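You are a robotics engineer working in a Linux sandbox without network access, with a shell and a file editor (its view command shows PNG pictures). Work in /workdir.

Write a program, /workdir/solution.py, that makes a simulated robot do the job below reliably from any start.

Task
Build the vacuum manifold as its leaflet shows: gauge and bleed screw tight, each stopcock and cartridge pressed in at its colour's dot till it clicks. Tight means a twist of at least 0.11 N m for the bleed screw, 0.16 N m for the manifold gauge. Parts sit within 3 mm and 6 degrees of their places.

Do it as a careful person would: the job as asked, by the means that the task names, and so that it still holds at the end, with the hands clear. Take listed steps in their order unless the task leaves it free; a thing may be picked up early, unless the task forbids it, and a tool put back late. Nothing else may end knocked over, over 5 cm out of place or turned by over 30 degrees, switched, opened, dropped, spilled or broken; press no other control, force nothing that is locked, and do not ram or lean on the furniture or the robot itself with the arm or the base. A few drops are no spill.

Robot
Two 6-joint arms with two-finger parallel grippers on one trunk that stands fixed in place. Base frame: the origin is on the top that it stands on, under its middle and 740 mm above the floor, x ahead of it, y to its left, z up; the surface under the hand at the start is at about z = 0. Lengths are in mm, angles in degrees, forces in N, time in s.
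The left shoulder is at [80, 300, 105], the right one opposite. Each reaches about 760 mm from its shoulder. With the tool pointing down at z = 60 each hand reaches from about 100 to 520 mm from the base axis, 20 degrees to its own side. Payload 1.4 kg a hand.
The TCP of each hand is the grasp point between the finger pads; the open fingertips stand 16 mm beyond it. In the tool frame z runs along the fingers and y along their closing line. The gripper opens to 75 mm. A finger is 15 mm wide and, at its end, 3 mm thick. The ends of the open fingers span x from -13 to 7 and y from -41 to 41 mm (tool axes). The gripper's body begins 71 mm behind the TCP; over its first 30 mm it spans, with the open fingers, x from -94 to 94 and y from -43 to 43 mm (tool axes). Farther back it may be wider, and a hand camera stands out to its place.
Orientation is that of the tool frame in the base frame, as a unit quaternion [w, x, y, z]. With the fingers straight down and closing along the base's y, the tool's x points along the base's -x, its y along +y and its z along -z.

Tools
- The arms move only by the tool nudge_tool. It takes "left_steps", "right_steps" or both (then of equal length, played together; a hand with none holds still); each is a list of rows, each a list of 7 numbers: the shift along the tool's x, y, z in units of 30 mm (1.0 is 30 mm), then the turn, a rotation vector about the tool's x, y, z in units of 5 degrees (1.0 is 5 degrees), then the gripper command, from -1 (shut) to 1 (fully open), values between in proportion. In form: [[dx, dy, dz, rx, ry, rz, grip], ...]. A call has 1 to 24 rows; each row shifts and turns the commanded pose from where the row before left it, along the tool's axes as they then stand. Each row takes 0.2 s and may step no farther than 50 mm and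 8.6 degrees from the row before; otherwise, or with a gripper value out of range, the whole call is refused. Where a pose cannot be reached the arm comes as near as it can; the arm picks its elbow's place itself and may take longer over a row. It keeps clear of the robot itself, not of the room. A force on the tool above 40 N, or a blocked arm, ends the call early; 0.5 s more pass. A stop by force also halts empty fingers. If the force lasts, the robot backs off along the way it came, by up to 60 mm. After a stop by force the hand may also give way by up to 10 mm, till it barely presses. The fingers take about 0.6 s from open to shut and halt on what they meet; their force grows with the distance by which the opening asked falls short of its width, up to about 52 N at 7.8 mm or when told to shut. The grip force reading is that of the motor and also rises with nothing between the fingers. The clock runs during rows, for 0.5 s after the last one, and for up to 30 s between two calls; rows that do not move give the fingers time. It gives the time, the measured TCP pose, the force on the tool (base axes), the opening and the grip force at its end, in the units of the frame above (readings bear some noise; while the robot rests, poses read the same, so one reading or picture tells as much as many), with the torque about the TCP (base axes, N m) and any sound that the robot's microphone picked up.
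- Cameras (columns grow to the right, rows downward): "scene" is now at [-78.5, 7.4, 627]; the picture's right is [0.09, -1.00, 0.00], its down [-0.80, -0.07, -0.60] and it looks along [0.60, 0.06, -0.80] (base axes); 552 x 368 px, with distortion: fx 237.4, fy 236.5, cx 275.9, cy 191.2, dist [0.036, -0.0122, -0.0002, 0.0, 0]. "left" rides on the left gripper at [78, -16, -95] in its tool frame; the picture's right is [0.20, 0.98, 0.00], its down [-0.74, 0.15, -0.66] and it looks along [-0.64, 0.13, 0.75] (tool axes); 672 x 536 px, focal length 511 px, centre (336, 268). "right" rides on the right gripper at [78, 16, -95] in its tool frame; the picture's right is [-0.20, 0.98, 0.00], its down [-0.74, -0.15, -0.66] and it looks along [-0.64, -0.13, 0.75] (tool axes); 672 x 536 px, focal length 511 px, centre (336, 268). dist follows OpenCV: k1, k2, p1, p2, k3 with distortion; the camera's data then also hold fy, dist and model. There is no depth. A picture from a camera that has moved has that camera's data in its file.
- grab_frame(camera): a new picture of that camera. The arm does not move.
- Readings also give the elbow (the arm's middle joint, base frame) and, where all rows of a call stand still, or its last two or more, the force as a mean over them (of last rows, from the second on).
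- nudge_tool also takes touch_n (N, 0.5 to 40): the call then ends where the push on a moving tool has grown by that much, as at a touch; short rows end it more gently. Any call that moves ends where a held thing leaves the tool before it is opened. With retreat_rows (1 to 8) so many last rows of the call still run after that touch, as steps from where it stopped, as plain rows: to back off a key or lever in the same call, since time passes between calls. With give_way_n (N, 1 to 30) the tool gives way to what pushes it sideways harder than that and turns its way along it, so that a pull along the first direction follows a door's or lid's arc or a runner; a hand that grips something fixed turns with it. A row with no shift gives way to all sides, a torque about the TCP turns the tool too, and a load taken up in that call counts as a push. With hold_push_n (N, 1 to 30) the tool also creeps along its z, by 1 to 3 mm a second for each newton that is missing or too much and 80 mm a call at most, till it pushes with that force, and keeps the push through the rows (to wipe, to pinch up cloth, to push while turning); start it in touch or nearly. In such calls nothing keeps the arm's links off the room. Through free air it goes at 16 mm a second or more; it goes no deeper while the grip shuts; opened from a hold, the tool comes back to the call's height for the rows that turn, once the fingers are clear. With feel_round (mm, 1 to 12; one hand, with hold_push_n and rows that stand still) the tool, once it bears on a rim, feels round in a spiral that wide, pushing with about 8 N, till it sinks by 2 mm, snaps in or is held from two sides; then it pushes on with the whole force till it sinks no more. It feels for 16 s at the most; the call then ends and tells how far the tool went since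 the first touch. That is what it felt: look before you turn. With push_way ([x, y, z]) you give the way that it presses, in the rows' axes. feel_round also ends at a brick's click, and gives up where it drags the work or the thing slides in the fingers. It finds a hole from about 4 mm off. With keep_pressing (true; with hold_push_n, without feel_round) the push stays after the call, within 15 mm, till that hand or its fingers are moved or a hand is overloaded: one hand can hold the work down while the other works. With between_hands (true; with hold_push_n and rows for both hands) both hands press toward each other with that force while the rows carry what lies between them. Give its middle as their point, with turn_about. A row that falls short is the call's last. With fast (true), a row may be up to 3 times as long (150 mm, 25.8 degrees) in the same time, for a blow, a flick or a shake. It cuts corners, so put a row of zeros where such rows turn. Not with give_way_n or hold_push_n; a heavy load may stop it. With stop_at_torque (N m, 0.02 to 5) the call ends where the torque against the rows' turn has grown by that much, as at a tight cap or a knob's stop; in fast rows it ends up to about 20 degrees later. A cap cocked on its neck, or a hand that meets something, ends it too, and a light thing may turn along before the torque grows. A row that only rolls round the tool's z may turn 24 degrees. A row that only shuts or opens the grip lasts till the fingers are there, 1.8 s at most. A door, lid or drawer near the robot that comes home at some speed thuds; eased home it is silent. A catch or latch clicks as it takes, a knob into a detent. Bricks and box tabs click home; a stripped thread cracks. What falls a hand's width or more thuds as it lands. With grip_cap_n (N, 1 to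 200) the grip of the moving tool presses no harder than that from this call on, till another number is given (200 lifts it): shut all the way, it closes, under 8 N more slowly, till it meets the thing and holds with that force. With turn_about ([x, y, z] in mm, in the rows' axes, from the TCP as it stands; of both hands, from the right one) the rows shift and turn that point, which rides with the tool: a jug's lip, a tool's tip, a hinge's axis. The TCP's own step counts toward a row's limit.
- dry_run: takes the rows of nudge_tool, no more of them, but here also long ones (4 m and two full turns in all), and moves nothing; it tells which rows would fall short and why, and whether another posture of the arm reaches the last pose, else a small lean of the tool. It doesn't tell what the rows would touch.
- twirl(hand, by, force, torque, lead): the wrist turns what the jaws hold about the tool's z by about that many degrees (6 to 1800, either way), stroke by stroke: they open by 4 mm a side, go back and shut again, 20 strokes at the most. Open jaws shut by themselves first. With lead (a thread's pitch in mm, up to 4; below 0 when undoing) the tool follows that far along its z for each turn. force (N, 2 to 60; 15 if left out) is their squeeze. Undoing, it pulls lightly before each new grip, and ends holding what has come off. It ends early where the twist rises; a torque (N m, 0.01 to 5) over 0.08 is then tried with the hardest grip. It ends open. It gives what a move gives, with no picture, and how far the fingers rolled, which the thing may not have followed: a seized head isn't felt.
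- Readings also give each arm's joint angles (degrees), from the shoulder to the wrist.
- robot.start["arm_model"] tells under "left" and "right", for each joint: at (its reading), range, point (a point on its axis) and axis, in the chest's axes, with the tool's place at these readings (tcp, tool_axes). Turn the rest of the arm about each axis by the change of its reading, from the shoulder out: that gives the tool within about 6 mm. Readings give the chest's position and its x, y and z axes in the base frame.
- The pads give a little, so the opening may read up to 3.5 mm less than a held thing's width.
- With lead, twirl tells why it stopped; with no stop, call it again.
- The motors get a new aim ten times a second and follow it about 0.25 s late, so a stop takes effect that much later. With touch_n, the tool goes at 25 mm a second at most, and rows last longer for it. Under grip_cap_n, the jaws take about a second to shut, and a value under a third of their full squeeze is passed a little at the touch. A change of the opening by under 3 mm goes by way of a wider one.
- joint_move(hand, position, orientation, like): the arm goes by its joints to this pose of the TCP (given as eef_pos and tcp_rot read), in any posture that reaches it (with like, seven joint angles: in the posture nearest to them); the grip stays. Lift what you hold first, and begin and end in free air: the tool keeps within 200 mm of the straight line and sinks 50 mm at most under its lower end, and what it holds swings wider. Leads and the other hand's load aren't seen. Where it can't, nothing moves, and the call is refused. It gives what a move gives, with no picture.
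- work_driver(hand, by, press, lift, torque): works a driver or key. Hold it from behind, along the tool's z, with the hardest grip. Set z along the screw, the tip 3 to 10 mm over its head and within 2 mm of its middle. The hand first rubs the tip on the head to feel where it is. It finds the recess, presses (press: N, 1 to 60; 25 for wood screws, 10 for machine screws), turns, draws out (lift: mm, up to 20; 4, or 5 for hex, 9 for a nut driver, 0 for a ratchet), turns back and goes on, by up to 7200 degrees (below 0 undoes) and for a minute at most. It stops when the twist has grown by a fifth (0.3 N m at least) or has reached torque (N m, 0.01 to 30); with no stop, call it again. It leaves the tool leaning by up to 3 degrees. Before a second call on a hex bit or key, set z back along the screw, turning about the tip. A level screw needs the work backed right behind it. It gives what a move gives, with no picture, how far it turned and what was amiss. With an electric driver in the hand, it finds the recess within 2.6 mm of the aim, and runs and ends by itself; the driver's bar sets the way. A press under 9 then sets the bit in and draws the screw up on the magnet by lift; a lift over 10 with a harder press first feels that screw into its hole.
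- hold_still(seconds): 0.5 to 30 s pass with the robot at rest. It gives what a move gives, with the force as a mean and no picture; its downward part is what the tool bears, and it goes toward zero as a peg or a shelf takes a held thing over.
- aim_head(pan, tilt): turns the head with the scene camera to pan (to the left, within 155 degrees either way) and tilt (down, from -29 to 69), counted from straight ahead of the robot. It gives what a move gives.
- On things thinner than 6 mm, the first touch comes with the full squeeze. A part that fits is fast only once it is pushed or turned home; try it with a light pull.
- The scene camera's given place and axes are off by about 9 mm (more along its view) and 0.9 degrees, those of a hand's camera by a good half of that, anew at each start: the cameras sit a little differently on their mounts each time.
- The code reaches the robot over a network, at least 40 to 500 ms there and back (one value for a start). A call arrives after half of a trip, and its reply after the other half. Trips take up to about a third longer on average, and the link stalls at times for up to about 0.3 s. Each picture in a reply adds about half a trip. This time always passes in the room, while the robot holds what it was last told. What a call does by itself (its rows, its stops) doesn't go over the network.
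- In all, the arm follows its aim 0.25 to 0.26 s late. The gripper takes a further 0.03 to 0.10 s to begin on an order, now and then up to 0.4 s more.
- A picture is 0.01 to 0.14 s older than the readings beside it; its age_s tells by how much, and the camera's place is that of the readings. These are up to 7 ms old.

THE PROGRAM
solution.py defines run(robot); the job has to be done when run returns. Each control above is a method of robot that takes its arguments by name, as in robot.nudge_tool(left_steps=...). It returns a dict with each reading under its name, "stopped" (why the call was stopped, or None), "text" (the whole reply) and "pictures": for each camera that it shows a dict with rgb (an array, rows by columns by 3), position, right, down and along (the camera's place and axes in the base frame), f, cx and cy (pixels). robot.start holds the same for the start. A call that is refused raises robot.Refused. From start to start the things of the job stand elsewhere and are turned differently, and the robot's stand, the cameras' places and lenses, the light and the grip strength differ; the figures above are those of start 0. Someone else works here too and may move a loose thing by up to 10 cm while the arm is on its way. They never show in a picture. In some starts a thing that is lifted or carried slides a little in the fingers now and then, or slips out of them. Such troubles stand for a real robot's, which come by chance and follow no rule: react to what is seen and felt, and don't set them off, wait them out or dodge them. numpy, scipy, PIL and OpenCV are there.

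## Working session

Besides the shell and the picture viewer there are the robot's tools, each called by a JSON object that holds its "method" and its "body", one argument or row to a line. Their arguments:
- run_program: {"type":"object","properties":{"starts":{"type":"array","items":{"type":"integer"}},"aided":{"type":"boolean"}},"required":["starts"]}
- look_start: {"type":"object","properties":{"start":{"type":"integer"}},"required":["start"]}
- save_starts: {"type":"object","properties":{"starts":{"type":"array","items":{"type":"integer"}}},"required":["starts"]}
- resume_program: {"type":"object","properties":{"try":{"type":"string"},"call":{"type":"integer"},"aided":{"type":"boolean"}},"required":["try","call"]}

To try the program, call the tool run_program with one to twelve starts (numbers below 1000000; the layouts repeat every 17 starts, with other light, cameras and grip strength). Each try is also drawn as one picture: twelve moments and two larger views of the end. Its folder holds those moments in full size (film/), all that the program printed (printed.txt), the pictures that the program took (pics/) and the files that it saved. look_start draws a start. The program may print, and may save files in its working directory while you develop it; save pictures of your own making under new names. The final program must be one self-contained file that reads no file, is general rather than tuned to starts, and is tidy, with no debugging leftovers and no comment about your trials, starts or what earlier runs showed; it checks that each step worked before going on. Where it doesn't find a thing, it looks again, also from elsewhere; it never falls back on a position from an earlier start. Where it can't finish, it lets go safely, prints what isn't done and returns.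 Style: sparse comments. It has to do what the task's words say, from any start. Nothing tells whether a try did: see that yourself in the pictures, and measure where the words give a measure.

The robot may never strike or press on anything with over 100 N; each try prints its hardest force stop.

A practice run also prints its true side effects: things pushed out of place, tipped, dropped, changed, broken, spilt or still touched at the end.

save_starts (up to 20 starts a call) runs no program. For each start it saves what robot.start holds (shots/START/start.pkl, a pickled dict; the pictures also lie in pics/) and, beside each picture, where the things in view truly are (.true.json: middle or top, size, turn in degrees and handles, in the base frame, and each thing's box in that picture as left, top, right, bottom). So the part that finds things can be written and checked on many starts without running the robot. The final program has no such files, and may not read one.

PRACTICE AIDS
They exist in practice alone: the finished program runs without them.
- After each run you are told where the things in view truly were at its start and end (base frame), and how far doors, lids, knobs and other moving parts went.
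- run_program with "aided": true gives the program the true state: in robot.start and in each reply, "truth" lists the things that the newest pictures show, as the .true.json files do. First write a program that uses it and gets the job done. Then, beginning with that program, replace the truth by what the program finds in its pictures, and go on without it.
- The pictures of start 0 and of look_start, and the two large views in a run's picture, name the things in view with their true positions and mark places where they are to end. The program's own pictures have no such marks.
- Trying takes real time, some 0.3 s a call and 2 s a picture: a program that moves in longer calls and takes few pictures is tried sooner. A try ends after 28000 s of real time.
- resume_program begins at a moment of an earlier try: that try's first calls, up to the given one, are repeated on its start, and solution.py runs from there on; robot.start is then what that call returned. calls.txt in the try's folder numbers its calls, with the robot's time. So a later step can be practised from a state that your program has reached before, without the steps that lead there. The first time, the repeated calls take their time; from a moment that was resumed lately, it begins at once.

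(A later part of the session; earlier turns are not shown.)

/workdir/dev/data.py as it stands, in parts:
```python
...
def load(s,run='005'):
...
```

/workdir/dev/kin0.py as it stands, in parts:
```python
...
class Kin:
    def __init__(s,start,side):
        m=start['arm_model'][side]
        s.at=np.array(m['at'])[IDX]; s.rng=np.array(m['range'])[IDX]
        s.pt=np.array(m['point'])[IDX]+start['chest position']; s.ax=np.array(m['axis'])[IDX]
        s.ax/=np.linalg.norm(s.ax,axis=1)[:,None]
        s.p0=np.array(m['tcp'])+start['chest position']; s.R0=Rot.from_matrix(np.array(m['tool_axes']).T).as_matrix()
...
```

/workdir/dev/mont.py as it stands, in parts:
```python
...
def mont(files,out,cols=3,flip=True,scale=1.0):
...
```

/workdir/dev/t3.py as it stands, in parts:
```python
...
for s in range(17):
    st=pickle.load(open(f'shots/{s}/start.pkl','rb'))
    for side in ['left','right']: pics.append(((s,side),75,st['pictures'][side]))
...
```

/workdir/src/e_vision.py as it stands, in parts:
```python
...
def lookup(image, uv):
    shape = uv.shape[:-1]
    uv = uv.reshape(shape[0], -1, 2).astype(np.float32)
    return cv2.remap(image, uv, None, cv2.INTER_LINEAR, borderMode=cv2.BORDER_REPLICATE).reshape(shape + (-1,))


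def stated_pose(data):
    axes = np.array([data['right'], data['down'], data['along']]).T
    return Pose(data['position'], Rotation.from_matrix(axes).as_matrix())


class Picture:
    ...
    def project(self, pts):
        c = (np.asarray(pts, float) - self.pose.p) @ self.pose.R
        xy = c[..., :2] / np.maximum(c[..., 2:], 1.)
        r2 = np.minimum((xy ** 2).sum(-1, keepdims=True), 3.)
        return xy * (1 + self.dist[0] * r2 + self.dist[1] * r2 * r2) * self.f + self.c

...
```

```bash
cd /workdir; cat src/j_job.py; cat dev/harness.py dev/build.py dev/lib.py dev/d.py dev/ed.py dev/xa.py dev/mont.py
```

```text
# ---------------------------------------------------------------- the job

Hold = namedtuple('Hold', 'width height spare squeeze weight round pitches')
HOLDS = {'insert': Hold(32, 17.5, 18, 8, .5, False, (0, 8)),
         'vial': Hold(16.7, 41, 14, 4.5, 0, True, (0, 8, 16)),
         'chamber': Hold(58, 65, 17, 58, 3, False, (20, 25, 30, 35, 40)),
         'lid': Hold(58, 18, 17, 58, 1.5, False, (0, 8, 16, 24)),
         'screw': Hold(22, 21.5, 16, 22, 0, True, (0, 10, 20, 30, 36)),
         'gauge': Hold(42, 33, 16, 42, .5, True, (0, 10, 20, 30, 36)),
         'stopcock': Hold(13, 39, 14, 13, 0, True, (0, 10, 20, 28, 35)),
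         'cartridge': Hold(15.2, 50, 18, 15, 0, True, (10, 20, 28, 35, 42))}
PAD = np.array([-3., 0, 8])
LYING = [8, 8, .05, .05, .05, 2]
MAJOR = ('base', 'insert', 'chamber', 'lid', 'left tray', 'right tray')


def sort_of(body):
    return body.kind.split()[-1]


def grasp_pose(hold, heading, pitch, along=0.):
    """The tool in the frame of the part that it holds."""
    R = hand_axes(heading, pitch)
    return Pose(np.array([along, 0, hold.height]) - R @ PAD, R)


def raised(pose, height):
    return pose.moved(Z * height)


class Job:
    def __init__(self, robot):
        self.robot, self.world = robot, World()
        self.left, self.right = (Arm(robot, self.world, side) for side in ('left', 'right'))
        self.named = {}

    def stock(self, kind, pose):
        body = self.named[kind] = self.world.add(kind, None, pose, LYING)
        for i, (part, at) in enumerate(STOCK.get(kind, ())):
            play = .6 if part == 'vial' else .3
            thing = self.world.add(part, body, Pose(at), [play, play, .1, .5, .5, 3 if 'stopcock' in part else .01])
            thing.name = f'vial {i + 1}' if part == 'vial' else part
            self.named[thing.name] = thing

    def glance(self, arm, *focus):
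        """Takes a picture and corrects all that it shows; gives the fits by thing."""
        pic, world = arm.picture(), self.world
        groups = []
        for body in world.things:
            covered = body.kind == 'insert' and self.named['chamber'].parent is not None
            if body.kind in MAJOR and body is not arm.held and not covered:
                group = [body]
                for member in group:
                    group += [b for b in world.things if b.parent is member and b.kind not in MAJOR and b not in focus]
                count = Edges(pic, [(b.shape, b.pose) for b in group], world.scene(group)).n
                if count > (12 if body in focus else 50):
                    groups.append((count, group))
        fits = {group[0]: world.see(pic, group) for _, group in sorted(groups, key=lambda g: -g[0])}
        for body in focus:
            if body not in fits:
                fits[body] = world.see(pic, [body])
        return fits

    def view(self, arm, point, turn=0., distance=215.):
        """Joint angles from which the hand camera sees the point."""
        way = point - arm.chain.points[0]
        heading = np.arctan2(way[1], way[0]) / DEG + turn
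        for pitch, back, swing in itertools.product((5, 15, 25, -8), (0, 25, 50), (0, -25, 25)):
            R = hand_axes(heading + swing, pitch)
            goal = Pose(point - R @ (arm.camera.local.p + unit([-.5, .1 * arm.sign, .86]) * (distance + back)), R)
            q = arm.solve(goal)
            if q is not None and arm.gaps([q])[0] > 35:
                return q

    def park(self, arm):
        arm.travel(Pose([300, 300 * arm.sign, 175], hand_axes(0, 12)))

    def calibrate(self):
        for arm in self.world.arms:
            self.world.see(Picture(self.robot.start['pictures'][arm.side], arm.camera), [arm])
        for arm in (self.right, self.left):
            self.glance(arm)
            tray = arm.side + ' tray'
            for kind, turn in ((tray, 0), ('lid', 20), ('base', -25), ('insert', 30), (tray, -50)):
                q = self.view(arm, self.named[kind].pose.p + Z * 20, turn * arm.sign)
                if q is not None:
                    arm.travel(q, 35)
                    self.glance(arm)
            self.park(arm)

    def stance(self, arm, part, tool, lift, without):
        """What speaks against working with the tool at this pose and above it."""
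        q = arm.solve(tool, margin=3)
        high = None if q is None else arm.solve(raised(tool, lift), q, 2.5)
        if high is None:
            return np.inf
        hold = HOLDS[sort_of(part)]
        skin = gripper_shape(arm.side, round(min(hold.width + hold.spare, OPEN))).skin
        own = min(arm.own_gap(q, skin), arm.own_gap(high, skin))
        skin = np.vstack([raised(tool, h) @ skin[skin[:, 2] < (20 if h else 0)] for h in (0, 12, 30)])
        gap = min(own / 2, self.world.clearance(skin, [*self.world.arms, *without]).min())
        return (np.inf if gap < 1 else 60 / min(gap, 14)) + abs(q[5]) / 20 + abs(q[4] - 90) / 10

    def plan(self, arms, part, seat, lifts):
        """The arm, its grasp and the part's pose in its seat, for which all is within reach and clear."""
        hold, best = HOLDS[sort_of(part)], (np.inf,)
        free = hold.round and sort_of(part) != 'stopcock'
        headings = range(0, 360, 15) if hold.round else (0, 180)
        for arm, pitch, along in itertools.product(arms, hold.pitches, (0,) if hold.round else (0, 25, 45)):
            extra = pitch / 3 + along / 4
            if extra > best[0]:
                continue
            grasps = [grasp_pose(hold, h, pitch, -along * np.cos(h * DEG)) for h in headings]
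            picks = np.array([self.stance(arm, part, part.pose @ g, lifts[0], [part]) for g in grasps])
            puts = np.array([self.stance(arm, part, seat @ g, lifts[1], [part]) if free or cost < np.inf else np.inf
                             for g, cost in zip(grasps, picks)])
            i, j = (picks.argmin(), puts.argmin()) if free else ((picks + puts).argmin(),) * 2
            if picks[i] + puts[j] + extra < best[0]:
                best = picks[i] + puts[j] + extra, arm, grasps[i], headings[j] - headings[i], pitch, headings[i], along
        if best[0] == np.inf:
            raise Trouble(f'no grasp for the {part.name}')
        print('plan', part.name, best[1].side, 'cost %.0f' % best[0], best[3:])
        return best[1:4]

    def pick(self, arm, part, grasp, lift):
        hold = HOLDS[sort_of(part)]
        self.park_other(arm)
        arm.opening = min(hold.width + hold.spare, OPEN)
        arm.travel(raised(part.pose @ grasp, lift + 10))
        self.glance(arm, part)
        arm.line(raised(part.pose @ grasp, 18))
        arm.settle(raised(part.pose @ grasp, 18), PAD, 1.2)
        self.glance(arm, part)
        arm.line(part.pose @ grasp, 8)
        arm.settle(part.pose @ grasp, PAD, 1.)
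        self.glance(arm, part)
        print('  before grip', (arm.pose.inv() @ part.pose).inv().minus(grasp))
        arm.grip(hold.width - hold.squeeze)
        print('  grip', arm.width, arm.reply[arm.side + '_gripper_force'])
        part.pass_to(arm)
        part.loosen([.4, 1.5, .3, 2, 1, .01 if hold.round else 2], hold.height)
        part.pinch(hold.height, hold.round)
        arm.held, arm.weight = part, hold.weight
        arm.line(raised(arm.pose, lift), 8)
        before = part.local
        self.glance(arm, part)
        print('  in hand', part.local.inv().minus(grasp), 'seen change', part.local.minus(before), arm.width)

    def park_other(self, arm):
        other = self.other(arm)
        if other.pose.p[1] * other.sign < 270 or other.pose.p[2] < 150:
            self.park(other)

    def watch(self, arm, point):
        """Brings the free hand's camera to where it sees the point from its own side."""
        best = (np.inf, None)
        for heading, pitch, distance in itertools.product((15, 30, 45, 60, 80), (0, 15, 30), (230, 280)):
            R = hand_axes(-heading * arm.sign, pitch)
            goal = Pose(point - R @ (arm.camera.local.p + unit([-.52, .1 * arm.sign, .85]) * distance), R)
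            cost = heading + distance / 3
            q = arm.solve(goal) if cost < best[0] else None
            if q is not None and arm.gaps([q])[0] > 30:
                best = cost, q
        if best[1] is not None:
            arm.travel(best[1])
        return best[1] is not None

    def carry(self, arm, part, parent, local, depth):
        def goal(height):
            return raised(parent.pose @ local, height) @ part.local.inv()
        arm.travel(goal(depth + 20))
        self.glance(arm, part)
        arm.line(goal(depth + 5))
        other = self.other(arm)
        if part.kind not in ('vial', 'insert'):
            point = part.pose @ [0, 0, 10] if HOLDS[sort_of(part)].round else parent.pose.p * [1, 1, 0] + [0, 70 * other.sign, 45]
            if self.watch(other, point):
                before = part.local
                self.glance(other, part)
                print('  other view', part.local.minus(before))
        self.glance(arm, part)
        arm.settle(goal(depth + 3), part.local.p, .5)
        self.tell('hover', arm, part, parent, local)
        return goal

    def other(self, arm):
        return self.right if arm is self.left else self.left

    def tell(self, what, arm, part, parent, local):
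        words = [w for w in ('click', 'thud', 'crack') if w in arm.heard]
        print(' ', what, (parent.pose.inv() @ part.pose).minus(local), 'F', arm.reply[arm.side + '_ft_force'], arm.width, words or '')

    def lower(self, arm, part, parent, local, depth, goal, force=4.):
        hold = HOLDS[sort_of(part)]
        ends = np.zeros((1, 3)) if hold.round else np.outer([1, -1], X) * part.shape.skin[:, 0].max()

        def height():
            return ((parent.pose.inv() @ part.pose) @ ends)[:, 2].max() - local.p[2]
        arm.line(goal(max(depth - 4, -1)), 3)
        self.tell('down', arm, part, parent, local)
        for size in (1.5, 2.5, 3.5, 4.5):
            if height() < depth - 2.3:
                break
            q, tip = arm.reach(goal(min(height(), depth) - 1)), part.pose.p
            turns = np.arange(12) * np.pi / 4
            twist = 0 if hold.round else .04 * size
            arm.command([q + arm.carrying(q) + arm.strain(q, np.array([size * np.cos(a), size * np.sin(a), -3.]), tip, Z * twist * np.sin(1.5 * a)) for a in turns]
                        + [q + arm.carrying(q) + arm.strain(q, -3 * Z, tip)] * 2)
            self.tell('stir %g' % size, arm, part, parent, local)
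        arm.line(goal(0), 4)
        self.tell('home', arm, part, parent, local)
        for f in np.arange(4, force + 1, 4):
            q = arm.reach(goal(max(height(), 0)))
            arm.command([q + arm.strain(q, -Z * f * k, part.pose.p) for k in (.8, 1, 1)])
            self.tell('pressed %g' % f, arm, part, parent, local)
            if 'click' in arm.heard:
                break

    def release(self, arm, part, parent, local, lift=35):
        hold = HOLDS[sort_of(part)]
        arm.command([arm.q + (arm.aim - arm.q) * .5, arm.q])
        arm.lag = np.zeros(6)
        arm.grip(hold.width + hold.spare)
        arm.held, arm.weight = None, 0.
        part.put(parent, local, [.6, .6, .3, .5, .5, .3])
        part.loosen([0, 0, 2, 1, 1, 0])
        arm.line(raised(arm.pose, lift), 10)
        self.glance(arm, part)
        print('  left at', part.local.minus(local))

    def install(self, name, arms, parent, local, depth, lift, force=4.):
        part, parent = self.named[name], self.named[parent]
        arm, grasp, turn = self.plan(arms, part, parent.pose @ local, (lift + 12, depth + 22))
        self.pick(arm, part, grasp, lift)
        local = local @ flat(0, 0, 0, turn)
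        goal = self.carry(arm, part, parent, local, depth)
        self.lower(arm, part, parent, local, depth, goal, force)
        self.release(arm, part, parent, local, 30)

    def sweep(self, part):
        """The arm, pitch and headings that turn a standing screw the farthest in one stroke."""
        hold, best = HOLDS[part.kind], (0,)
        for arm, pitch in itertools.product(self.world.arms, (0, 8, 16, 24, 32)):
            way = part.pose.p - arm.chain.points[0]
            headings = np.arctan2(way[1], way[0]) / DEG + np.arange(90, -91, -15)
            fine = [self.stance(arm, part, self.wrench(part, h, pitch), 5, [part]) < np.inf for h in headings]
            for ok, run in itertools.groupby(zip(fine, headings), lambda pair: pair[0]):
                span = [h for _, h in run][:11]
                if ok and len(span) - pitch / 4 > best[0] and len(span) > 3:
                    best = len(span) - pitch / 4, arm, pitch, span
        if not best[0]:
            raise Trouble(f'no way to turn the {part.name}')
        return best[1:]

    @staticmethod
    def wrench(part, heading, pitch):
        lid = part.parent.pose
        R = hand_axes(heading, pitch)
        return Pose(lid @ [*part.local.p[:2], 29 if part.kind == 'screw' else 43] - R @ PAD, R)

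    def tighten(self, name, torque):
        part, hold = self.named[name], HOLDS[name]
        arm, pitch, headings = self.sweep(part)
        print('  sweep', arm.side, pitch, headings[0], headings[-1])
        self.park_other(arm)
        middle = headings[len(headings) // 2]
        wide = hold.width + 11
        arm.opening = wide + 8
        arm.travel(raised(self.wrench(part, middle, max(pitch, 14)), 32))
        self.glance(arm, part)
        arm.line(self.wrench(part, middle, pitch), 6)
        at = middle

        def swing(to, **options):
            count = int(abs(to - at) / 8) + 1
            path = [arm.q]
            for h in np.linspace(at, to, count + 1)[1:]:
                path.append(arm.solve(self.wrench(part, h, pitch), path[-1], .5))
            arm.follow(path[1:], **options)
            return to + wrap(arm.pose.minus(self.wrench(part, to, pitch))[5])
        for stroke in range(24):
            at = swing(headings[0])
            part.loosen([.3, .3, 1, .5, .5, 0])
            self.glance(arm, part)
            arm.settle(self.wrench(part, at, pitch), PAD, 1.2, 2)
            arm.grip(hold.width - 3)
            w = arm.width, arm.reply[arm.side + '_gripper_force']
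            at = swing(headings[-1], stop_at_torque=.1)
            print('  stroke', stroke, w, part.local.p, 'left %.1f' % (at - headings[-1]), 'lag', (arm.aim - arm.q) * 10, arm.reply[arm.side + '_wrist_torque'], arm.pose.minus(self.wrench(part, at, pitch)))
            stopped = arm.reply['stopped']
            arm.grip(wide)
            if stopped:
                break
        at = swing(headings[0])
        arm.settle(self.wrench(part, at, pitch), PAD, 1., 2)
        arm.grip(0)
        for i in range(25):
            q0 = arm.q
            at = at + wrap(arm.pose.minus(self.wrench(part, at, pitch))[5])
            lead = min(torque, .1 + .05 * i)
            arm.command([arm.reach(self.wrench(part, at, pitch)) + arm.strain(arm.q, np.zeros(3), None, -Z * (lead + .06))] * 2)
            print('  twist %.2f' % lead, 'at %.1f' % at, 'lag6 %.2f' % (arm.aim - arm.q)[5], arm.reply[arm.side + '_wrist_torque'], arm.width, [w for w in ('click', 'crack') if w in arm.heard])
            if lead == torque and abs(arm.q[5] - q0[5]) < .25:
                break
        arm.command([arm.q])
        arm.grip(wide + 8)
        part.loosen([.3, .3, 1, .5, .5, 0])
        arm.line(raised(self.wrench(part, at, max(pitch, 14)), 32))
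        self.glance(arm, part)
        print('  end', part.local.p, self.named['base'].pose.yaw)

    def steps(self):
        both, left, right = [self.left, self.right], [self.left], [self.right]
        yield 'calibrate', self.calibrate
        yield 'insert', lambda: self.install('insert', both, 'base', flat(POCKET, 0, 11), 7, 25)
        for i, x in enumerate(WELLS[::-1]):
            yield f'vial {i + 1}', lambda: self.install(f'vial {i + 1}', left, 'insert', flat(x, 0, 0), 18, 28)
        yield 'chamber', lambda: self.install('chamber', both, 'base', flat(0, 0, 11), 7, 18)
        yield 'lid', lambda: self.install('lid', both, 'chamber', flat(0, 0, 67), 7, 25)
        yield 'screw', lambda: self.install('screw', left, 'lid', flat(SCREW_PORT, 0, 13.5), 3.5, 22)
        yield 'tighten screw', lambda: self.tighten('screw', .25)
        yield 'gauge', lambda: self.install('gauge', left, 'lid', flat(GAUGE_PORT, 0, 13.5), 3.5, 22)
        yield 'tighten gauge', lambda: self.tighten('gauge', .3)
        for colour, x in PORTS.items():
            yield colour + ' stopcock', lambda: self.install(colour + ' stopcock', right, 'lid', flat(x, 0, -4), 21, 32, 24)
        for colour in PORTS:
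            yield colour + ' cartridge', lambda: self.install(colour + ' cartridge', right, colour + ' stopcock', flat(0, 0, 34.6), 12, 34, 24)


import pickle, time, sys, io, traceback, re
np.set_printoptions(precision=1,suppress=True,linewidth=200)
class Rob:
    def __init__(s,robot): s.r=robot; s.start=robot.start; s.Refused=robot.Refused; s.n=0; s.log=[]; s.truth={}
    def __getattr__(s,name):
        def call(**k):
            try: r=getattr(s.r,name)(**k)
            except s.Refused as e:
                print('REFUSED',name,str(e)[:200]); raise
            s.n+=1
            for t in r.get('truth') or []: s.truth[t['name']]=t
            s.log.append((s.n,name,k,{a:b for a,b in r.items() if a not in('pictures',)}))
            for l in r['text'].split('\n'):
                if name!='grab_frame' and not re.match(r'(t:|left_|right_|chest|head pan|truth|(left|right) joints allow)',l): print('   [%d %s] %s'%(s.n,name,l[:260]))
            return r
        return call
class Pk(pickle.Pickler):
    def persistent_id(s,o): return 'robot' if isinstance(o,Rob) else None
def unpickle(f,rob):
    class U(pickle.Unpickler):
        def persistent_load(s,i): return rob
        def find_class(s,m,n): return globals()[n] if n in globals() and not m.startswith(('numpy','builtins')) else super().find_class(m,n)
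    return U(f).load()
def dump(o,f):
    import types
    m=sys.modules.setdefault(Job.__module__,types.ModuleType(Job.__module__))
    for k,v in list(globals().items()):
        if isinstance(v,type): setattr(m,k,v)
    Pk(f).dump(o)
DBG=dict(pic=None,fits=[],n=0,rob=None)
def flush():
    pic=DBG['pic']
    if pic is None: return
    k=2; a=cv2.resize(pic.rgb.astype(np.uint8)[:,:,::-1],None,fx=k,fy=k,interpolation=cv2.INTER_CUBIC)
    txt=[]
    for g,f in DBG['fits']:
        e=f.edges; ok=getattr(f,'seen',None)
        if ok is None or len(ok)!=e.n: ok=np.zeros(e.n,bool)
        for uv,o in zip(e.uv,ok): cv2.circle(a,tuple(((uv+.5)*k*4-2).astype(int)),6,((0,255,0) if getattr(f,'good',1) else (255,255,0)) if o else (0,0,255),-1,cv2.LINE_AA,2)
        txt.append('%s %.2f n%d s%.0f%s'%(g,f.share,f.count,f.surprise,'' if getattr(f,'good',1) else ' BAD'))
    if pic.rgb.shape[1]>600: a=a[::-1,::-1].copy()
    for i,t in enumerate(['call %d'%DBG['n']]+txt): cv2.putText(a,t,(8,30+30*i),0,.9,(0,255,255),2,cv2.LINE_AA)
    cv2.imwrite('d%04d.jpg'%DBG['n'],a,[1,80])
    bad=[t for t in txt if 'BAD' in t]
    if bad and VERBOSE: print('   pic',DBG['n'],'; '.join(bad))
    DBG['pic']=None
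_fit=World.fit
def fit_(s,pic,group,*a,**k):
    if pic is not DBG['pic']:
        flush(); DBG.update(pic=pic,fits=[],n=DBG['rob'].n)
        if SAVE:
            with open('w%04d.pkl'%DBG['n'],'wb') as f: dump((s,{**vars(pic),'rgb':cv2.imencode('.png',pic.rgb.astype(np.uint8))[1],'blurs':{}}),f)
    f=_fit(s,pic,group,*a,**k); DBG['fits'].append((getattr(group[0],'name','fingers'),f)); return f
World.fit=fit_
_glance=Job.glance
def glance_(s,*a,**k):
    r=_glance(s,*a,**k); flush(); return r
Job.glance=glance_
_note=Arm.note
def note_(s,reply):
    _note(s,reply)
    if hasattr(s,'aim'): AIMS.append((DBG['rob'].n,s.side,s.aim.copy(),s.q.copy(),np.r_[reply[s.side+'_ft_force'],reply[s.side+'_wrist_torque']],s.held and s.held.kind))
Arm.note=note_; AIMS=[]
def truth_stock(job,start):
    T={t['name']:t for t in start['truth']}; rng=np.random.default_rng(1)
    tp=lambda t:flat(t['centre'][0],t['centre'][1],0,t['yaw'])
    P={'base':tp(T['manifold base']),'insert':tp(T['vial insert']),'chamber':tp(T['manifold chamber']),'lid':tp(T['manifold lid']),
       'left tray':tp(T['manifold gauge'])@flat(-26,56),'right tray':tp(T['blue stopcock'])@flat(24,26.5)}
    for k,p in P.items(): job.stock(k,p.moved(rng.normal(size=6)*[2,2,0,0,0,.5]))
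def run(robot):
    rob=DBG['rob']=Rob(robot); t0=time.time(); skip=None
    if RESUME:
        job,skip,rob.n=unpickle(open(RESUME,'rb'),rob); skip=FROM or skip
    else:
        job=Job(rob); truth_stock(job,robot.start)
    try:
        for name,step in job.steps():
            if skip and name!=skip: continue
            skip=None
            with open('ck_%s.pkl'%name.replace(' ','_'),'wb') as f: dump((job,name,rob.n),f)
            print('==',name,'call',rob.n,'%.0fs'%(time.time()-t0))
            if name==UNTIL: break
            step()
    except Exception: print(traceback.format_exc()[-900:])
    flush(); pickle.dump((rob.log,AIMS),open('log.pkl','wb'))
import sys,glob,os
o=dict(RESUME=None,FROM=None,UNTIL=None,VERBOSE=1,SAVE=1,X=None)
o.update(a.split('=') for a in sys.argv[1:])
s=''.join(open(f).read() for f in sorted(glob.glob('/workdir/src/*.py')))
if o['RESUME']:
    r,c=o['RESUME'].split(':'); o['RESUME']=glob.glob(f'/workdir/runs/{r}*/ck_{c}.pkl')[0]
    for l in open(os.path.dirname(o['RESUME'])+'/printed.txt'):
        if l.startswith('== '+c.replace('_',' ')): print(l)
s+='\n\n'+''.join(f'{k}={(int(v) if str(v).isdigit() else v)!r}\n' for k,v in o.items() if k!='X')+open('/workdir/dev/harness.py').read()
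if o['X']: s+='\n'+open('/workdir/dev/'+o['X']).read()
open('/workdir/solution.py','w').write(s); compile(s,'s','exec')
import glob,pickle,sys,time,json
sys.path.insert(0,'/workdir/dev')
from mont import mont
for _f in sorted(glob.glob('/workdir/src/*.py')): exec(compile(open(_f).read(),_f,'exec'))
np.set_printoptions(precision=2,suppress=True,linewidth=200)
def loadw(run,n):
    r=glob.glob(f'/workdir/runs/{run}*')[0]
    class U(pickle.Unpickler):
        def persistent_load(s,i): return None
        def find_class(s,m,k): return globals()[k] if k in globals() and not m.startswith(('numpy','builtins')) else super().find_class(m,k)
    w,d=U(open(f'{r}/w{int(n):04d}.pkl','rb')).load()
    pic=Picture.__new__(Picture); pic.__dict__.update(d); pic.rgb=cv2.imdecode(d['rgb'],1).astype(np.float32)
    return w,pic
def named(w,n): return [b for b in w.things if b.name==n][0]
def side_view(pic,pose,half=22,z0=-6,z1=50,k=9):
    """rectify onto the plane through the axis facing the camera"""
    e=unit((pose.inv()@pic.pose.p)*[1,1,0]); t=np.cross(Z,e)
    xs,zs=np.meshgrid(np.arange(-half,half,1/k),np.arange(z1,z0,-1/k))
    a=lookup(pic.rgb,pic.project(pose@(xs[...,None]*t+zs[...,None]*Z)))
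    a=(255*(a/255)**.7).astype(np.uint8)[:,:,::-1].copy()
    for z in range(-5,z1,5):
        y=int((z1-z)*k); cv2.line(a,(0,y),(14,y),(0,255,0),1); cv2.putText(a,str(z),(16,y+4),0,.4,(0,255,255))
    for x in range(-20,21,5): cv2.line(a,(int((x+half)*k),a.shape[0]-10),(int((x+half)*k),a.shape[0]),(0,255,0),1)
    return a
import sys,glob; sys.path.insert(0,'/workdir/dev')
from mont import *
r=glob.glob(f'/workdir/runs/{sys.argv[1]}*')[0]; n=len(sys.argv)-2
mont([cv2.imread(f'{r}/d{int(i):04d}.jpg') for i in sys.argv[2:]],'/workdir/v/a.png',min(n,3) if n!=4 else 2,False,{1:.7,2:.55,4:.5}.get(n,.4))
def sub(f,a,b,n=1):
    p='/workdir/src/'+f if '/' not in f else '/workdir/'+f
    s=open(p).read(); assert s.count(a)>=1,(f,a[:60]); assert n!=1 or s.count(a)==1,('many',f,a[:60]); open(p,'w').write(s.replace(a,b))
def cut(f,a,b,new):
    p='/workdir/src/'+f if '/' not in f else '/workdir/'+f
    s=open(p).read(); i=s.index(a); j=s.index(b,i+1) if b else len(s); open(p,'w').write(s[:i]+new+s[j:])
_steps=Job.steps
def steps_(s):
    for n,f in _steps(s):
        if n.split()[0] in('yellow','green','blue'): continue
        yield n,f
    yield 'over gauge', lambda: s.tighten('gauge',1.)
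    yield 'over screw', lambda: s.tighten('screw',.8)
Job.steps=steps_
import sys,cv2,numpy as np,os
def mont(files,out,cols=3,flip=True,scale=1.0):
    ims=[]
    for f in files:
        a=cv2.imread(f) if isinstance(f,str) else f
        if flip: a=a[::-1,::-1].copy()
        if scale!=1: a=cv2.resize(a,None,fx=scale,fy=scale,interpolation=cv2.INTER_AREA if scale<1 else cv2.INTER_CUBIC)
        if isinstance(f,str): cv2.putText(a,os.path.basename(f)[:-4],(5,18),0,0.55,(0,255,255),1,cv2.LINE_AA)
        ims.append(a)
    h=max(a.shape[0] for a in ims);w=max(a.shape[1] for a in ims)
    ims=[cv2.copyMakeBorder(a,0,h-a.shape[0],0,w-a.shape[1],0) for a in ims]
    while len(ims)%cols: ims.append(np.zeros_like(ims[0]))
    cv2.imwrite(out,np.vstack([np.hstack(ims[i:i+cols]) for i in range(0,len(ims),cols)]))
if __name__=='__main__':
    mont(sys.argv[4:],sys.argv[1],int(sys.argv[2]),True,float(sys.argv[3]))
```

```bash
cd /workdir; ls runs; ls runs/009*/ | head -100; tail -60 runs/009*/printed.txt | cut -c1-260; ls start0/pics pics | head -30
```

```text
003_start0
004_start0
005_start0
005_start10
005_start3
005_start7
006_start0
007_start0
008_start0
009_start0
calls.txt
ck_gauge.pkl
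ck_over_gauge.pkl
ck_over_screw.pkl
ck_red_cartridge.pkl
ck_red_stopcock.pkl
ck_tighten_gauge.pkl
ck_tighten_screw.pkl
d0261.jpg
d0264.jpg
d0269.jpg
d0274.jpg
d0280.jpg
d0287.jpg
d0293.jpg
d0300.jpg
d0307.jpg
d0313.jpg
d0320.jpg
d0326.jpg
d0332.jpg
d0339.jpg
d0346.jpg
d0352.jpg
d0370.jpg
d0375.jpg
d0377.jpg
d0381.jpg
d0384.jpg
d0387.jpg
d0389.jpg
d0400.jpg
d0405.jpg
d0408.jpg
d0414.jpg
d0420.jpg
d0426.jpg
d0433.jpg
d0440.jpg
d0446.jpg
d0452.jpg
d0469.jpg
d0472.jpg
d0474.jpg
d0476.jpg
d0479.jpg
d0482.jpg
d0484.jpg
d0498.jpg
d0501.jpg
d0503.jpg
d0507.jpg
d0510.jpg
d0513.jpg
d0515.jpg
d0529.jpg
d0532.jpg
d0535.jpg
d0565.jpg
d0568.jpg
d0571.jpg
d0599.jpg
film
film.png
log.pkl
pics
printed.txt
solution.py
w0261.pkl
w0264.pkl
w0269.pkl
w0274.pkl
w0280.pkl
w0287.pkl
w0293.pkl
w0300.pkl
w0307.pkl
w0313.pkl
w0320.pkl
w0326.pkl
w0332.pkl
w0339.pkl
w0346.pkl
w0352.pkl
w0370.pkl
w0375.pkl
w0377.pkl
w0381.pkl
w0384.pkl
w0387.pkl
w0389.pkl
w0400.pkl
w0405.pkl
w0408.pkl
w0414.pkl
w0420.pkl
w0426.pkl
w0433.pkl
w0440.pkl
w0446.pkl
   pic 510 red cartridge 0.51 n37 s2 BAD
  in hand [ 0.1 -0.2  0.5 -0.1 -0.   0.1] seen change [-0. -0.  0.  0. -0.  0.] 17.9
   pic 515 red cartridge 0.55 n40 s0 BAD
  hover [-0.1  0.1 15.   0.1 -0.6 -0.2] F [0.9, 1.7, 1.2] 17.9 
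  down [ 0.1 -0.2  9.8  0.1  0.   0.1] F [0.5, 2.0, 2.1] 17.9 
  stir 1.5 [-0.2 -0.4  8.4 -0.1 -0.   0.1] F [-0.5, 0.2, 3.1] 17.9 
  home [0.2 0.7 7.7 0.6 0.7 0.1] F [0.8, 0.5, 3.9] 17.9 
  pressed 4 [0.1 0.4 7.7 0.2 0.1 0.1] F [-1.0, -0.7, 1.6] 17.9 
  pressed 8 [ 0.4 -0.   5.8  0.  -0.2  0.1] F [0.5, 0.0, 5.7] 17.9 
   [522 nudge_tool] heard: snap
  pressed 12 [ 1.3 -0.7  1.1 -0.3 -0.6  0.1] F [-0.6, -0.4, 8.5] 17.9 
  pressed 16 [ 1.8 -1.2 -0.3 -0.1 -0.4  0.2] F [-1.8, -2.1, 14.9] 17.9 
  pressed 20 [ 2.4 -1.3 -1.  -0.1 -0.5  0.1] F [0.6, -0.7, 18.7] 17.9 
  pressed 24 [ 4.2 -2.  -3.8 -0.6 -1.1  0.1] F [0.1, -0.9, 19.6] 17.9 
  left at [ 0.   0.4  2.8  0.  -0.3 -0. ]
== over gauge call 529 1326s
  sweep right 0 121.30410560326726 -28.69589439673274
   [537 nudge_tool] stopped in row 3 (right hand): the torque grew by the amount asked; the commanded pose is now the measured one
  stroke 0 (41.2, 10.6) [97.6 -0.5  7.3] left 147.7 lag [0. 0. 0. 0. 0. 0.] [0.03, 0.05, -0.16] [ 0.9  0.5 -0.4 -0.3 -0.1  0. ]
  twist 0.10 at 121.7 lag6 0.90 [0.0, 0.0, 0.04] 40.8 []
  twist 0.15 at 121.6 lag6 1.11 [-0.04, -0.02, 0.05] 40.8 []
  twist 0.20 at 121.5 lag6 1.53 [-0.06, 0.01, 0.09] 40.8 []
  twist 0.25 at 121.5 lag6 1.46 [-0.04, -0.03, 0.15] 40.8 []
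  twist 0.30 at 121.2 lag6 2.04 [-0.1, 0.02, 0.2] 40.8 []
  twist 0.35 at 121.1 lag6 2.28 [-0.1, 0.04, 0.19] 40.8 []
  twist 0.40 at 120.9 lag6 2.38 [-0.2, 0.05, 0.17] 40.8 []
  twist 0.45 at 120.6 lag6 2.32 [-0.24, 0.02, 0.2] 40.8 []
  twist 0.50 at 119.9 lag6 2.53 [-0.24, 0.04, 0.2] 40.8 []
  twist 0.55 at 119.2 lag6 2.34 [-0.27, 0.08, 0.15] 40.8 []
  twist 0.60 at 118.0 lag6 2.53 [-0.15, 0.07, 0.25] 40.8 []
  twist 0.65 at 116.7 lag6 2.44 [-0.13, 0.06, 0.23] 40.8 []
  twist 0.70 at 115.0 lag6 2.59 [-0.03, 0.05, 0.28] 40.8 []
  twist 0.75 at 113.1 lag6 2.72 [-0.19, 0.08, 0.28] 40.8 []
  twist 0.80 at 111.1 lag6 2.68 [0.07, 0.04, 0.3] 40.8 []
  twist 0.85 at 108.8 lag6 2.99 [-0.15, 0.16, 0.32] 40.8 []
  twist 0.90 at 106.6 lag6 3.28 [-0.16, 0.04, 0.29] 40.8 []
  twist 0.95 at 104.3 lag6 4.31 [-0.01, 0.05, 0.6] 40.8 []
  twist 1.00 at 102.8 lag6 5.93 [-0.06, 0.03, 0.77] 40.8 []
  end [97.  -0.1  8.4] -85.21214481548373
== over screw call 565 1480s
  sweep right 0 128.99321290968345 -6.006787090316536
   [575 nudge_tool] stopped in row 3 (right hand): the torque grew by the amount asked; the commanded pose is now the measured one
  stroke 0 (21.1, 11.8) [48.9 -0.6  6.7] left 131.5 lag [0. 0. 0. 0. 0. 0.] [0.05, -0.07, -0.13] [ 0.9  0.5  0.9 -0.2 -0.1  0. ]
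  twist 0.10 at 129.4 lag6 0.94 [-0.1, 0.03, 0.02] 20.3 []
  twist 0.15 at 129.3 lag6 1.04 [-0.08, 0.09, 0.03] 20.3 []
  twist 0.20 at 129.1 lag6 1.50 [-0.08, 0.0, 0.05] 20.3 []
  twist 0.25 at 129.0 lag6 1.56 [-0.13, 0.1, 0.09] 20.3 []
  twist 0.30 at 128.8 lag6 1.92 [-0.12, 0.04, 0.14] 20.3 []
  twist 0.35 at 128.5 lag6 2.34 [-0.19, 0.07, 0.18] 20.3 []
  twist 0.40 at 128.4 lag6 1.86 [-0.17, 0.11, 0.12] 20.3 []
  twist 0.45 at 127.6 lag6 2.31 [-0.24, 0.06, 0.21] 20.3 []
  twist 0.50 at 126.9 lag6 2.23 [-0.18, 0.04, 0.14] 20.3 []
  twist 0.55 at 125.8 lag6 2.35 [-0.23, 0.09, 0.19] 20.3 []
  twist 0.60 at 124.6 lag6 2.64 [-0.2, 0.07, 0.2] 20.3 []
  twist 0.65 at 123.5 lag6 2.42 [-0.18, 0.06, 0.22] 20.3 []
  twist 0.70 at 121.8 lag6 2.48 [-0.21, 0.06, 0.21] 20.3 []
  twist 0.75 at 119.9 lag6 2.74 [-0.15, 0.03, 0.19] 20.3 []
  twist 0.80 at 117.9 lag6 2.77 [0.03, 0.0, 0.32] 20.3 []
  twist 0.80 at 115.6 lag6 4.80 [-0.07, 0.04, 0.62] 20.3 []
  end [49.  -0.4  7.4] -85.20263912360689
pics:

start0/pics:
000_left.json
000_left.png
000_right.json
000_right.png
000_scene.json
000_scene.png
```

View /workdir/start0/pics/000_scene.png

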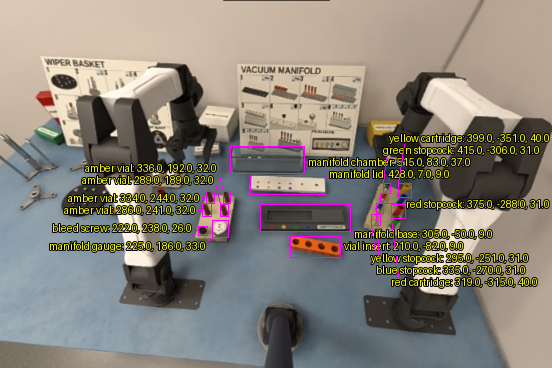

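```bash
cd /workdir; grep -n "red stopcock" -A32 runs/009*/printed.txt | head -60 | cut -c1-200; ls runs/009*/pics | tail -30; python dev/d.py 009 472 474 476 482 484 498
```

```text
64:== red stopcock call 469 992s
65:plan red stopcock right cost 19 (0, 20, 150, 0)
66-  before grip [ 0.2 -0.4 -0.4 -0.2 -0.3 -0.2]
67-  grip 12.4 52.3
68:   pic 479 red stopcock 0.19 n9 s3 BAD
69-  in hand [ 0.7 -0.4 -2.2 -0.1 -0.2  0.2] seen change [-0. -0.  0. -0. -0. -0.] 12.4
70:   pic 482 red stopcock 0.35 n13 s3 BAD
71:   pic 484 red stopcock 0.43 n16 s2 BAD
72-  hover [ 0.1  0.2 23.6 -0.2 -0.1  0.1] F [0.0, 0.1, 0.2] 12.4 
73-  down [ 0.2 -0.3 15.2 -0.2 -0.1 -0. ] F [0.8, 0.6, 1.2] 12.4 
74-  home [-0.7  0.5  0.1 -0.   0.1 -0.1] F [1.2, 1.0, 2.8] 12.4 
75-  pressed 4 [ 0.1  0.  -1.4  0.  -0.   0. ] F [-0.4, -0.4, 3.1] 12.4 
76-   [490 nudge_tool] heard: snap
77-  pressed 8 [ 0.5  0.  -1.7 -0.  -0.1 -0. ] F [0.9, 1.2, 8.9] 12.4 
78-  pressed 12 [ 1.1 -0.1 -2.5 -0.1 -0.3  0. ] F [0.7, 0.3, 10.2] 12.4 
79-  pressed 16 [ 1.1 -0.6 -2.9 -0.1 -0.5  0.1] F [0.2, 0.7, 14.5] 12.4 
80-  pressed 20 [ 2.4 -1.1 -3.9 -0.2 -0.6  0.1] F [-0.1, 1.3, 20.3] 12.4 
81-  pressed 24 [ 4.  -1.5 -5.6 -0.4 -1.1 -0.1] F [-0.7, -0.2, 24.0] 12.4 
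82-  left at [ 0.2 -0.3  0.2  0.1  0.6  0. ]
83-== red cartridge call 498 1134s
84-plan red cartridge right cost 16 (30, 20, 105, 0)
85-  before grip [-0.5 -0.2  0.4  0.   0.   0.1]
86-  grip 17.9 51.9
87-   pic 510 red cartridge 0.51 n37 s2 BAD
88-  in hand [ 0.1 -0.2  0.5 -0.1 -0.   0.1] seen change [-0. -0.  0.  0. -0.  0.] 17.9
89-   pic 515 red cartridge 0.55 n40 s0 BAD
90-  hover [-0.1  0.1 15.   0.1 -0.6 -0.2] F [0.9, 1.7, 1.2] 17.9 
91-  down [ 0.1 -0.2  9.8  0.1  0.   0.1] F [0.5, 2.0, 2.1] 17.9 
92-  stir 1.5 [-0.2 -0.4  8.4 -0.1 -0.   0.1] F [-0.5, 0.2, 3.1] 17.9 
93-  home [0.2 0.7 7.7 0.6 0.7 0.1] F [0.8, 0.5, 3.9] 17.9 
94-  pressed 4 [0.1 0.4 7.7 0.2 0.1 0.1] F [-1.0, -0.7, 1.6] 17.9 
95-  pressed 8 [ 0.4 -0.   5.8  0.  -0.2  0.1] F [0.5, 0.0, 5.7] 17.9 
96-   [522 nudge_tool] heard: snap
97-  pressed 12 [ 1.3 -0.7  1.1 -0.3 -0.6  0.1] F [-0.6, -0.4, 8.5] 17.9 
98-  pressed 16 [ 1.8 -1.2 -0.3 -0.1 -0.4  0.2] F [-1.8, -2.1, 14.9] 17.9 
99-  pressed 20 [ 2.4 -1.3 -1.  -0.1 -0.5  0.1] F [0.6, -0.7, 18.7] 17.9 
100-  pressed 24 [ 4.2 -2.  -3.8 -0.6 -1.1  0.1] F [0.1, -0.9, 19.6] 17.9 
101-  left at [ 0.   0.4  2.8  0.  -0.3 -0. ]
102-== over gauge call 529 1326s
103-  sweep right 0 121.30410560326726 -28.69589439673274
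541_right.json
541_right.png
555_right.json
555_right.png
558_right.json
558_right.png
560_right.json
560_right.png
565_right.json
565_right.png
568_right.json
568_right.png
571_right.json
571_right.png
573_right.json
573_right.png
587_right.json
587_right.png
590_right.json
590_right.png
594_right.json
594_right.png
624_right.json
624_right.png
627_right.json
627_right.png
631_right.json
631_right.png
659_right.json
659_right.png
```

View /workdir/v/a.png

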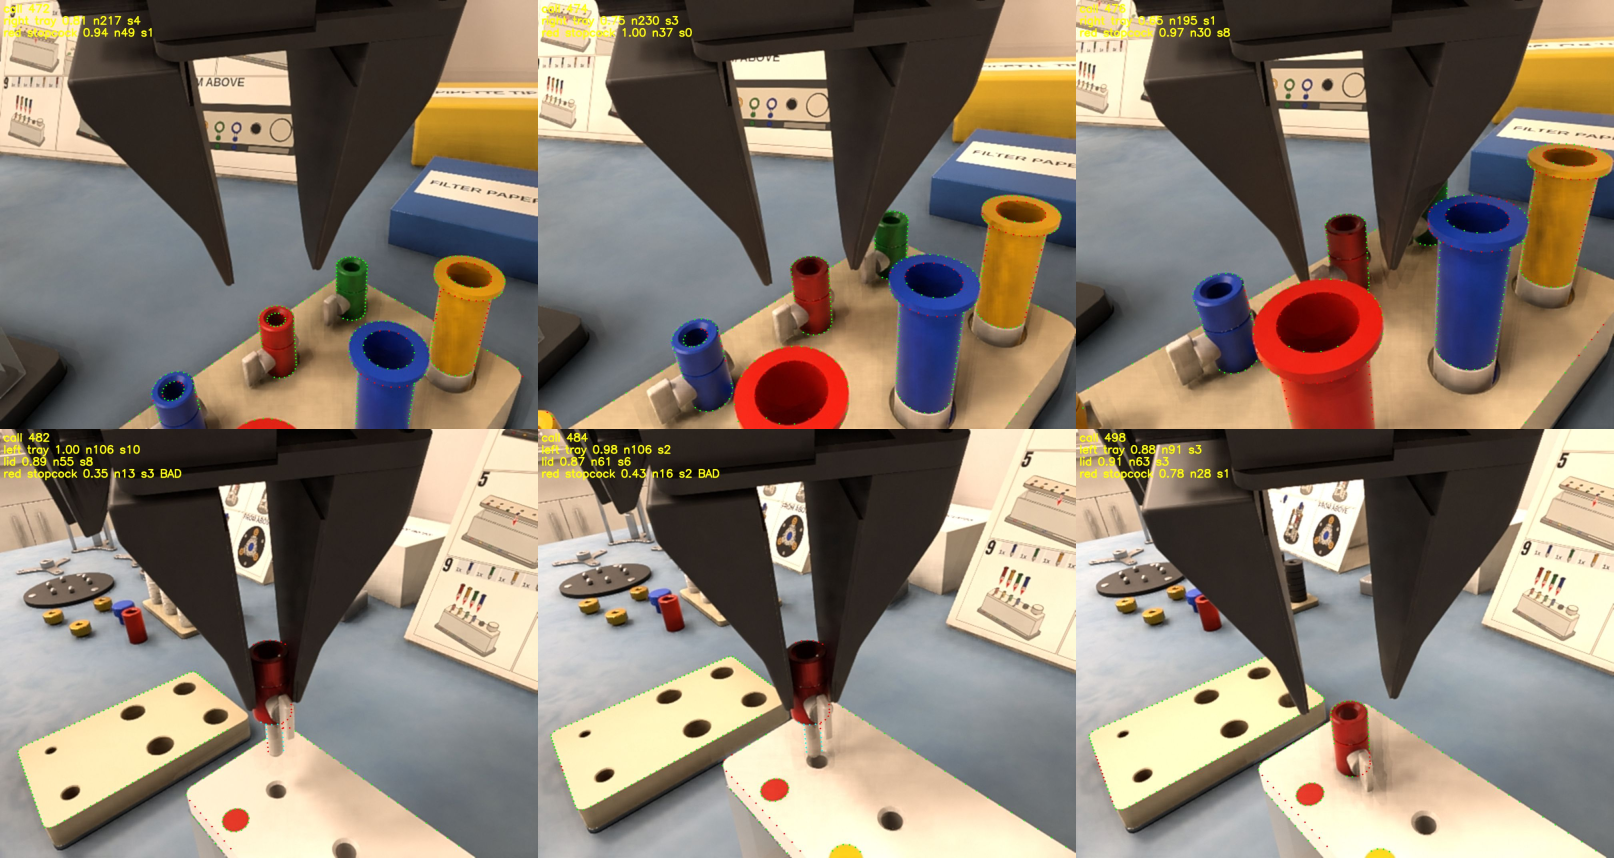

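```bash
cd /workdir; python - <<'E'
import sys; sys.path.insert(0,'dev')
from lib import *
ims=[]
for s in range(17):
    st=pickle.load(open(f'shots/{s}/start.pkl','rb'))
    d=st['pictures']['scene']
    class C: pose=stated_pose(d)
    pic=Picture(d,C)
    xs,ys=np.meshgrid(np.arange(700,50,-2.),np.arange(480,-480,-2.),indexing='ij')
    a=lookup(pic.rgb,pic.project(np.stack([xs,ys,0*xs+15],-1))).astype(np.uint8)[:,:,::-1].copy()
    cv2.putText(a,str(s),(5,20),0,.7,(0,255,255),2)
    ims.append(a)
mont(ims[:16],'v/a.png',4,False,.9)
print(st.keys(), st['arm_model']['left']['range'], {k:v for k,v in d.items() if k!='rgb'})
print(open('shots/0/pics/000_scene.true.json').read()[:1500])
E
```

```text
dict_keys(['stopped', 'text', 't', 'left_eef_pos', 'left_tcp_rot', 'left_ft_force', 'left_wrist_torque', 'left_gripper_width', 'left_gripper_force', 'left_joint angles', 'left_elbow', 'right_eef_pos', 'right_tcp_rot', 'right_ft_force', 'right_wrist_torque', 'right_gripper_width', 'right_gripper_force', 'right_joint angles', 'right_elbow', 'chest position', 'chest axes', 'head pan, tilt', 'pictures', 'arm_model']) [[-148.0, 173.0], [-88.0, 118.0], [0.0, 0.0], [2.0, 175.0], [-88.0, 88.0], [2.0, 178.0], [-118.0, 118.0]] {'position': array([-79.5,  -1. , 625.4]), 'right': array([-0.01, -1.  ,  0.  ]), 'down': array([-0.81,  0.01, -0.59]), 'along': array([ 0.59, -0.01, -0.81]), 'f': 286.2, 'cx': 275.9, 'cy': 191.2, 'fy': 285.2, 'dist': array([ 0.04, -0.01, -0.  ,  0.  ,  0.  ]), 'model': 'radial', 'age_s': 0.034}
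{"time_s": 0.0, "things": [{"name": "manifold base", "centre": [305.0, -50.0, 9.0], "size": [268.0, 88.0, 18.0], "yaw": -85.0, "tilt": 0, "foot_top_z": [0.0, 18.0], "box": [260, 204, 350, 231]}, {"name": "vial insert", "centre": [210.0, -82.0, 9.0], "size": [136.0, 32.0, 18.0], "yaw": -96.0, "tilt": 0, "foot_top_z": [0.0, 18.0], "box": [290, 236, 340, 257]}, {"name": "amber vial", "centre": [286.0, 241.0, 32.0], "size": [18.0, 18.0, 55.0], "yaw": -87.0, "tilt": 0, "foot_top_z": [4.0, 59.0], "box": [202, 203, 211, 216]}, {"name": "amber vial", "centre": [289.0, 189.0, 32.0], "size": [18.0, 18.0, 55.0], "yaw": -87.0, "tilt": 0, "foot_top_z": [4.0, 59.0], "box": [220, 204, 228, 216]}, {"name": "amber vial", "centre": [334.0, 244.0, 32.0], "size": [18.0, 18.0, 55.0], "yaw": -87.0, "tilt": 0, "foot_top_z": [4.0, 59.0], "box": [206, 191, 214, 203]}, {"name": "amber vial", "centre": [336.0, 192.0, 32.0], "size": [18.0, 18.0, 55.0], "yaw": -87.0, "tilt": 0, "foot_top_z": [4.0, 59.0], "box": [223, 191, 230, 203]}, {"name": "manifold chamber", "centre": [515.0, 83.0, 37.0], "size": [250.0, 58.0, 74.0], "yaw": -86.0, "tilt": 0, "foot_top_z": [0.0, 74.0], "box": [230, 146, 304, 173]}, {"name": "manifold lid", "centre": [428.0, 7.0, 9.0], "size": [250.0, 58.0, 17.0], "yaw": -89.0, "tilt": 0, "foot_top_z": [0.0, 17.0], "box": [250, 175, 325, 194]}, {"name": "bleed screw", "centre": [222.0, 238.0, 26.0], "size": [22.0, 22.0, 25.0], "yaw": -87.0, "tilt": 0, "foot_top_z": [13.0, 38.0], "box":
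```

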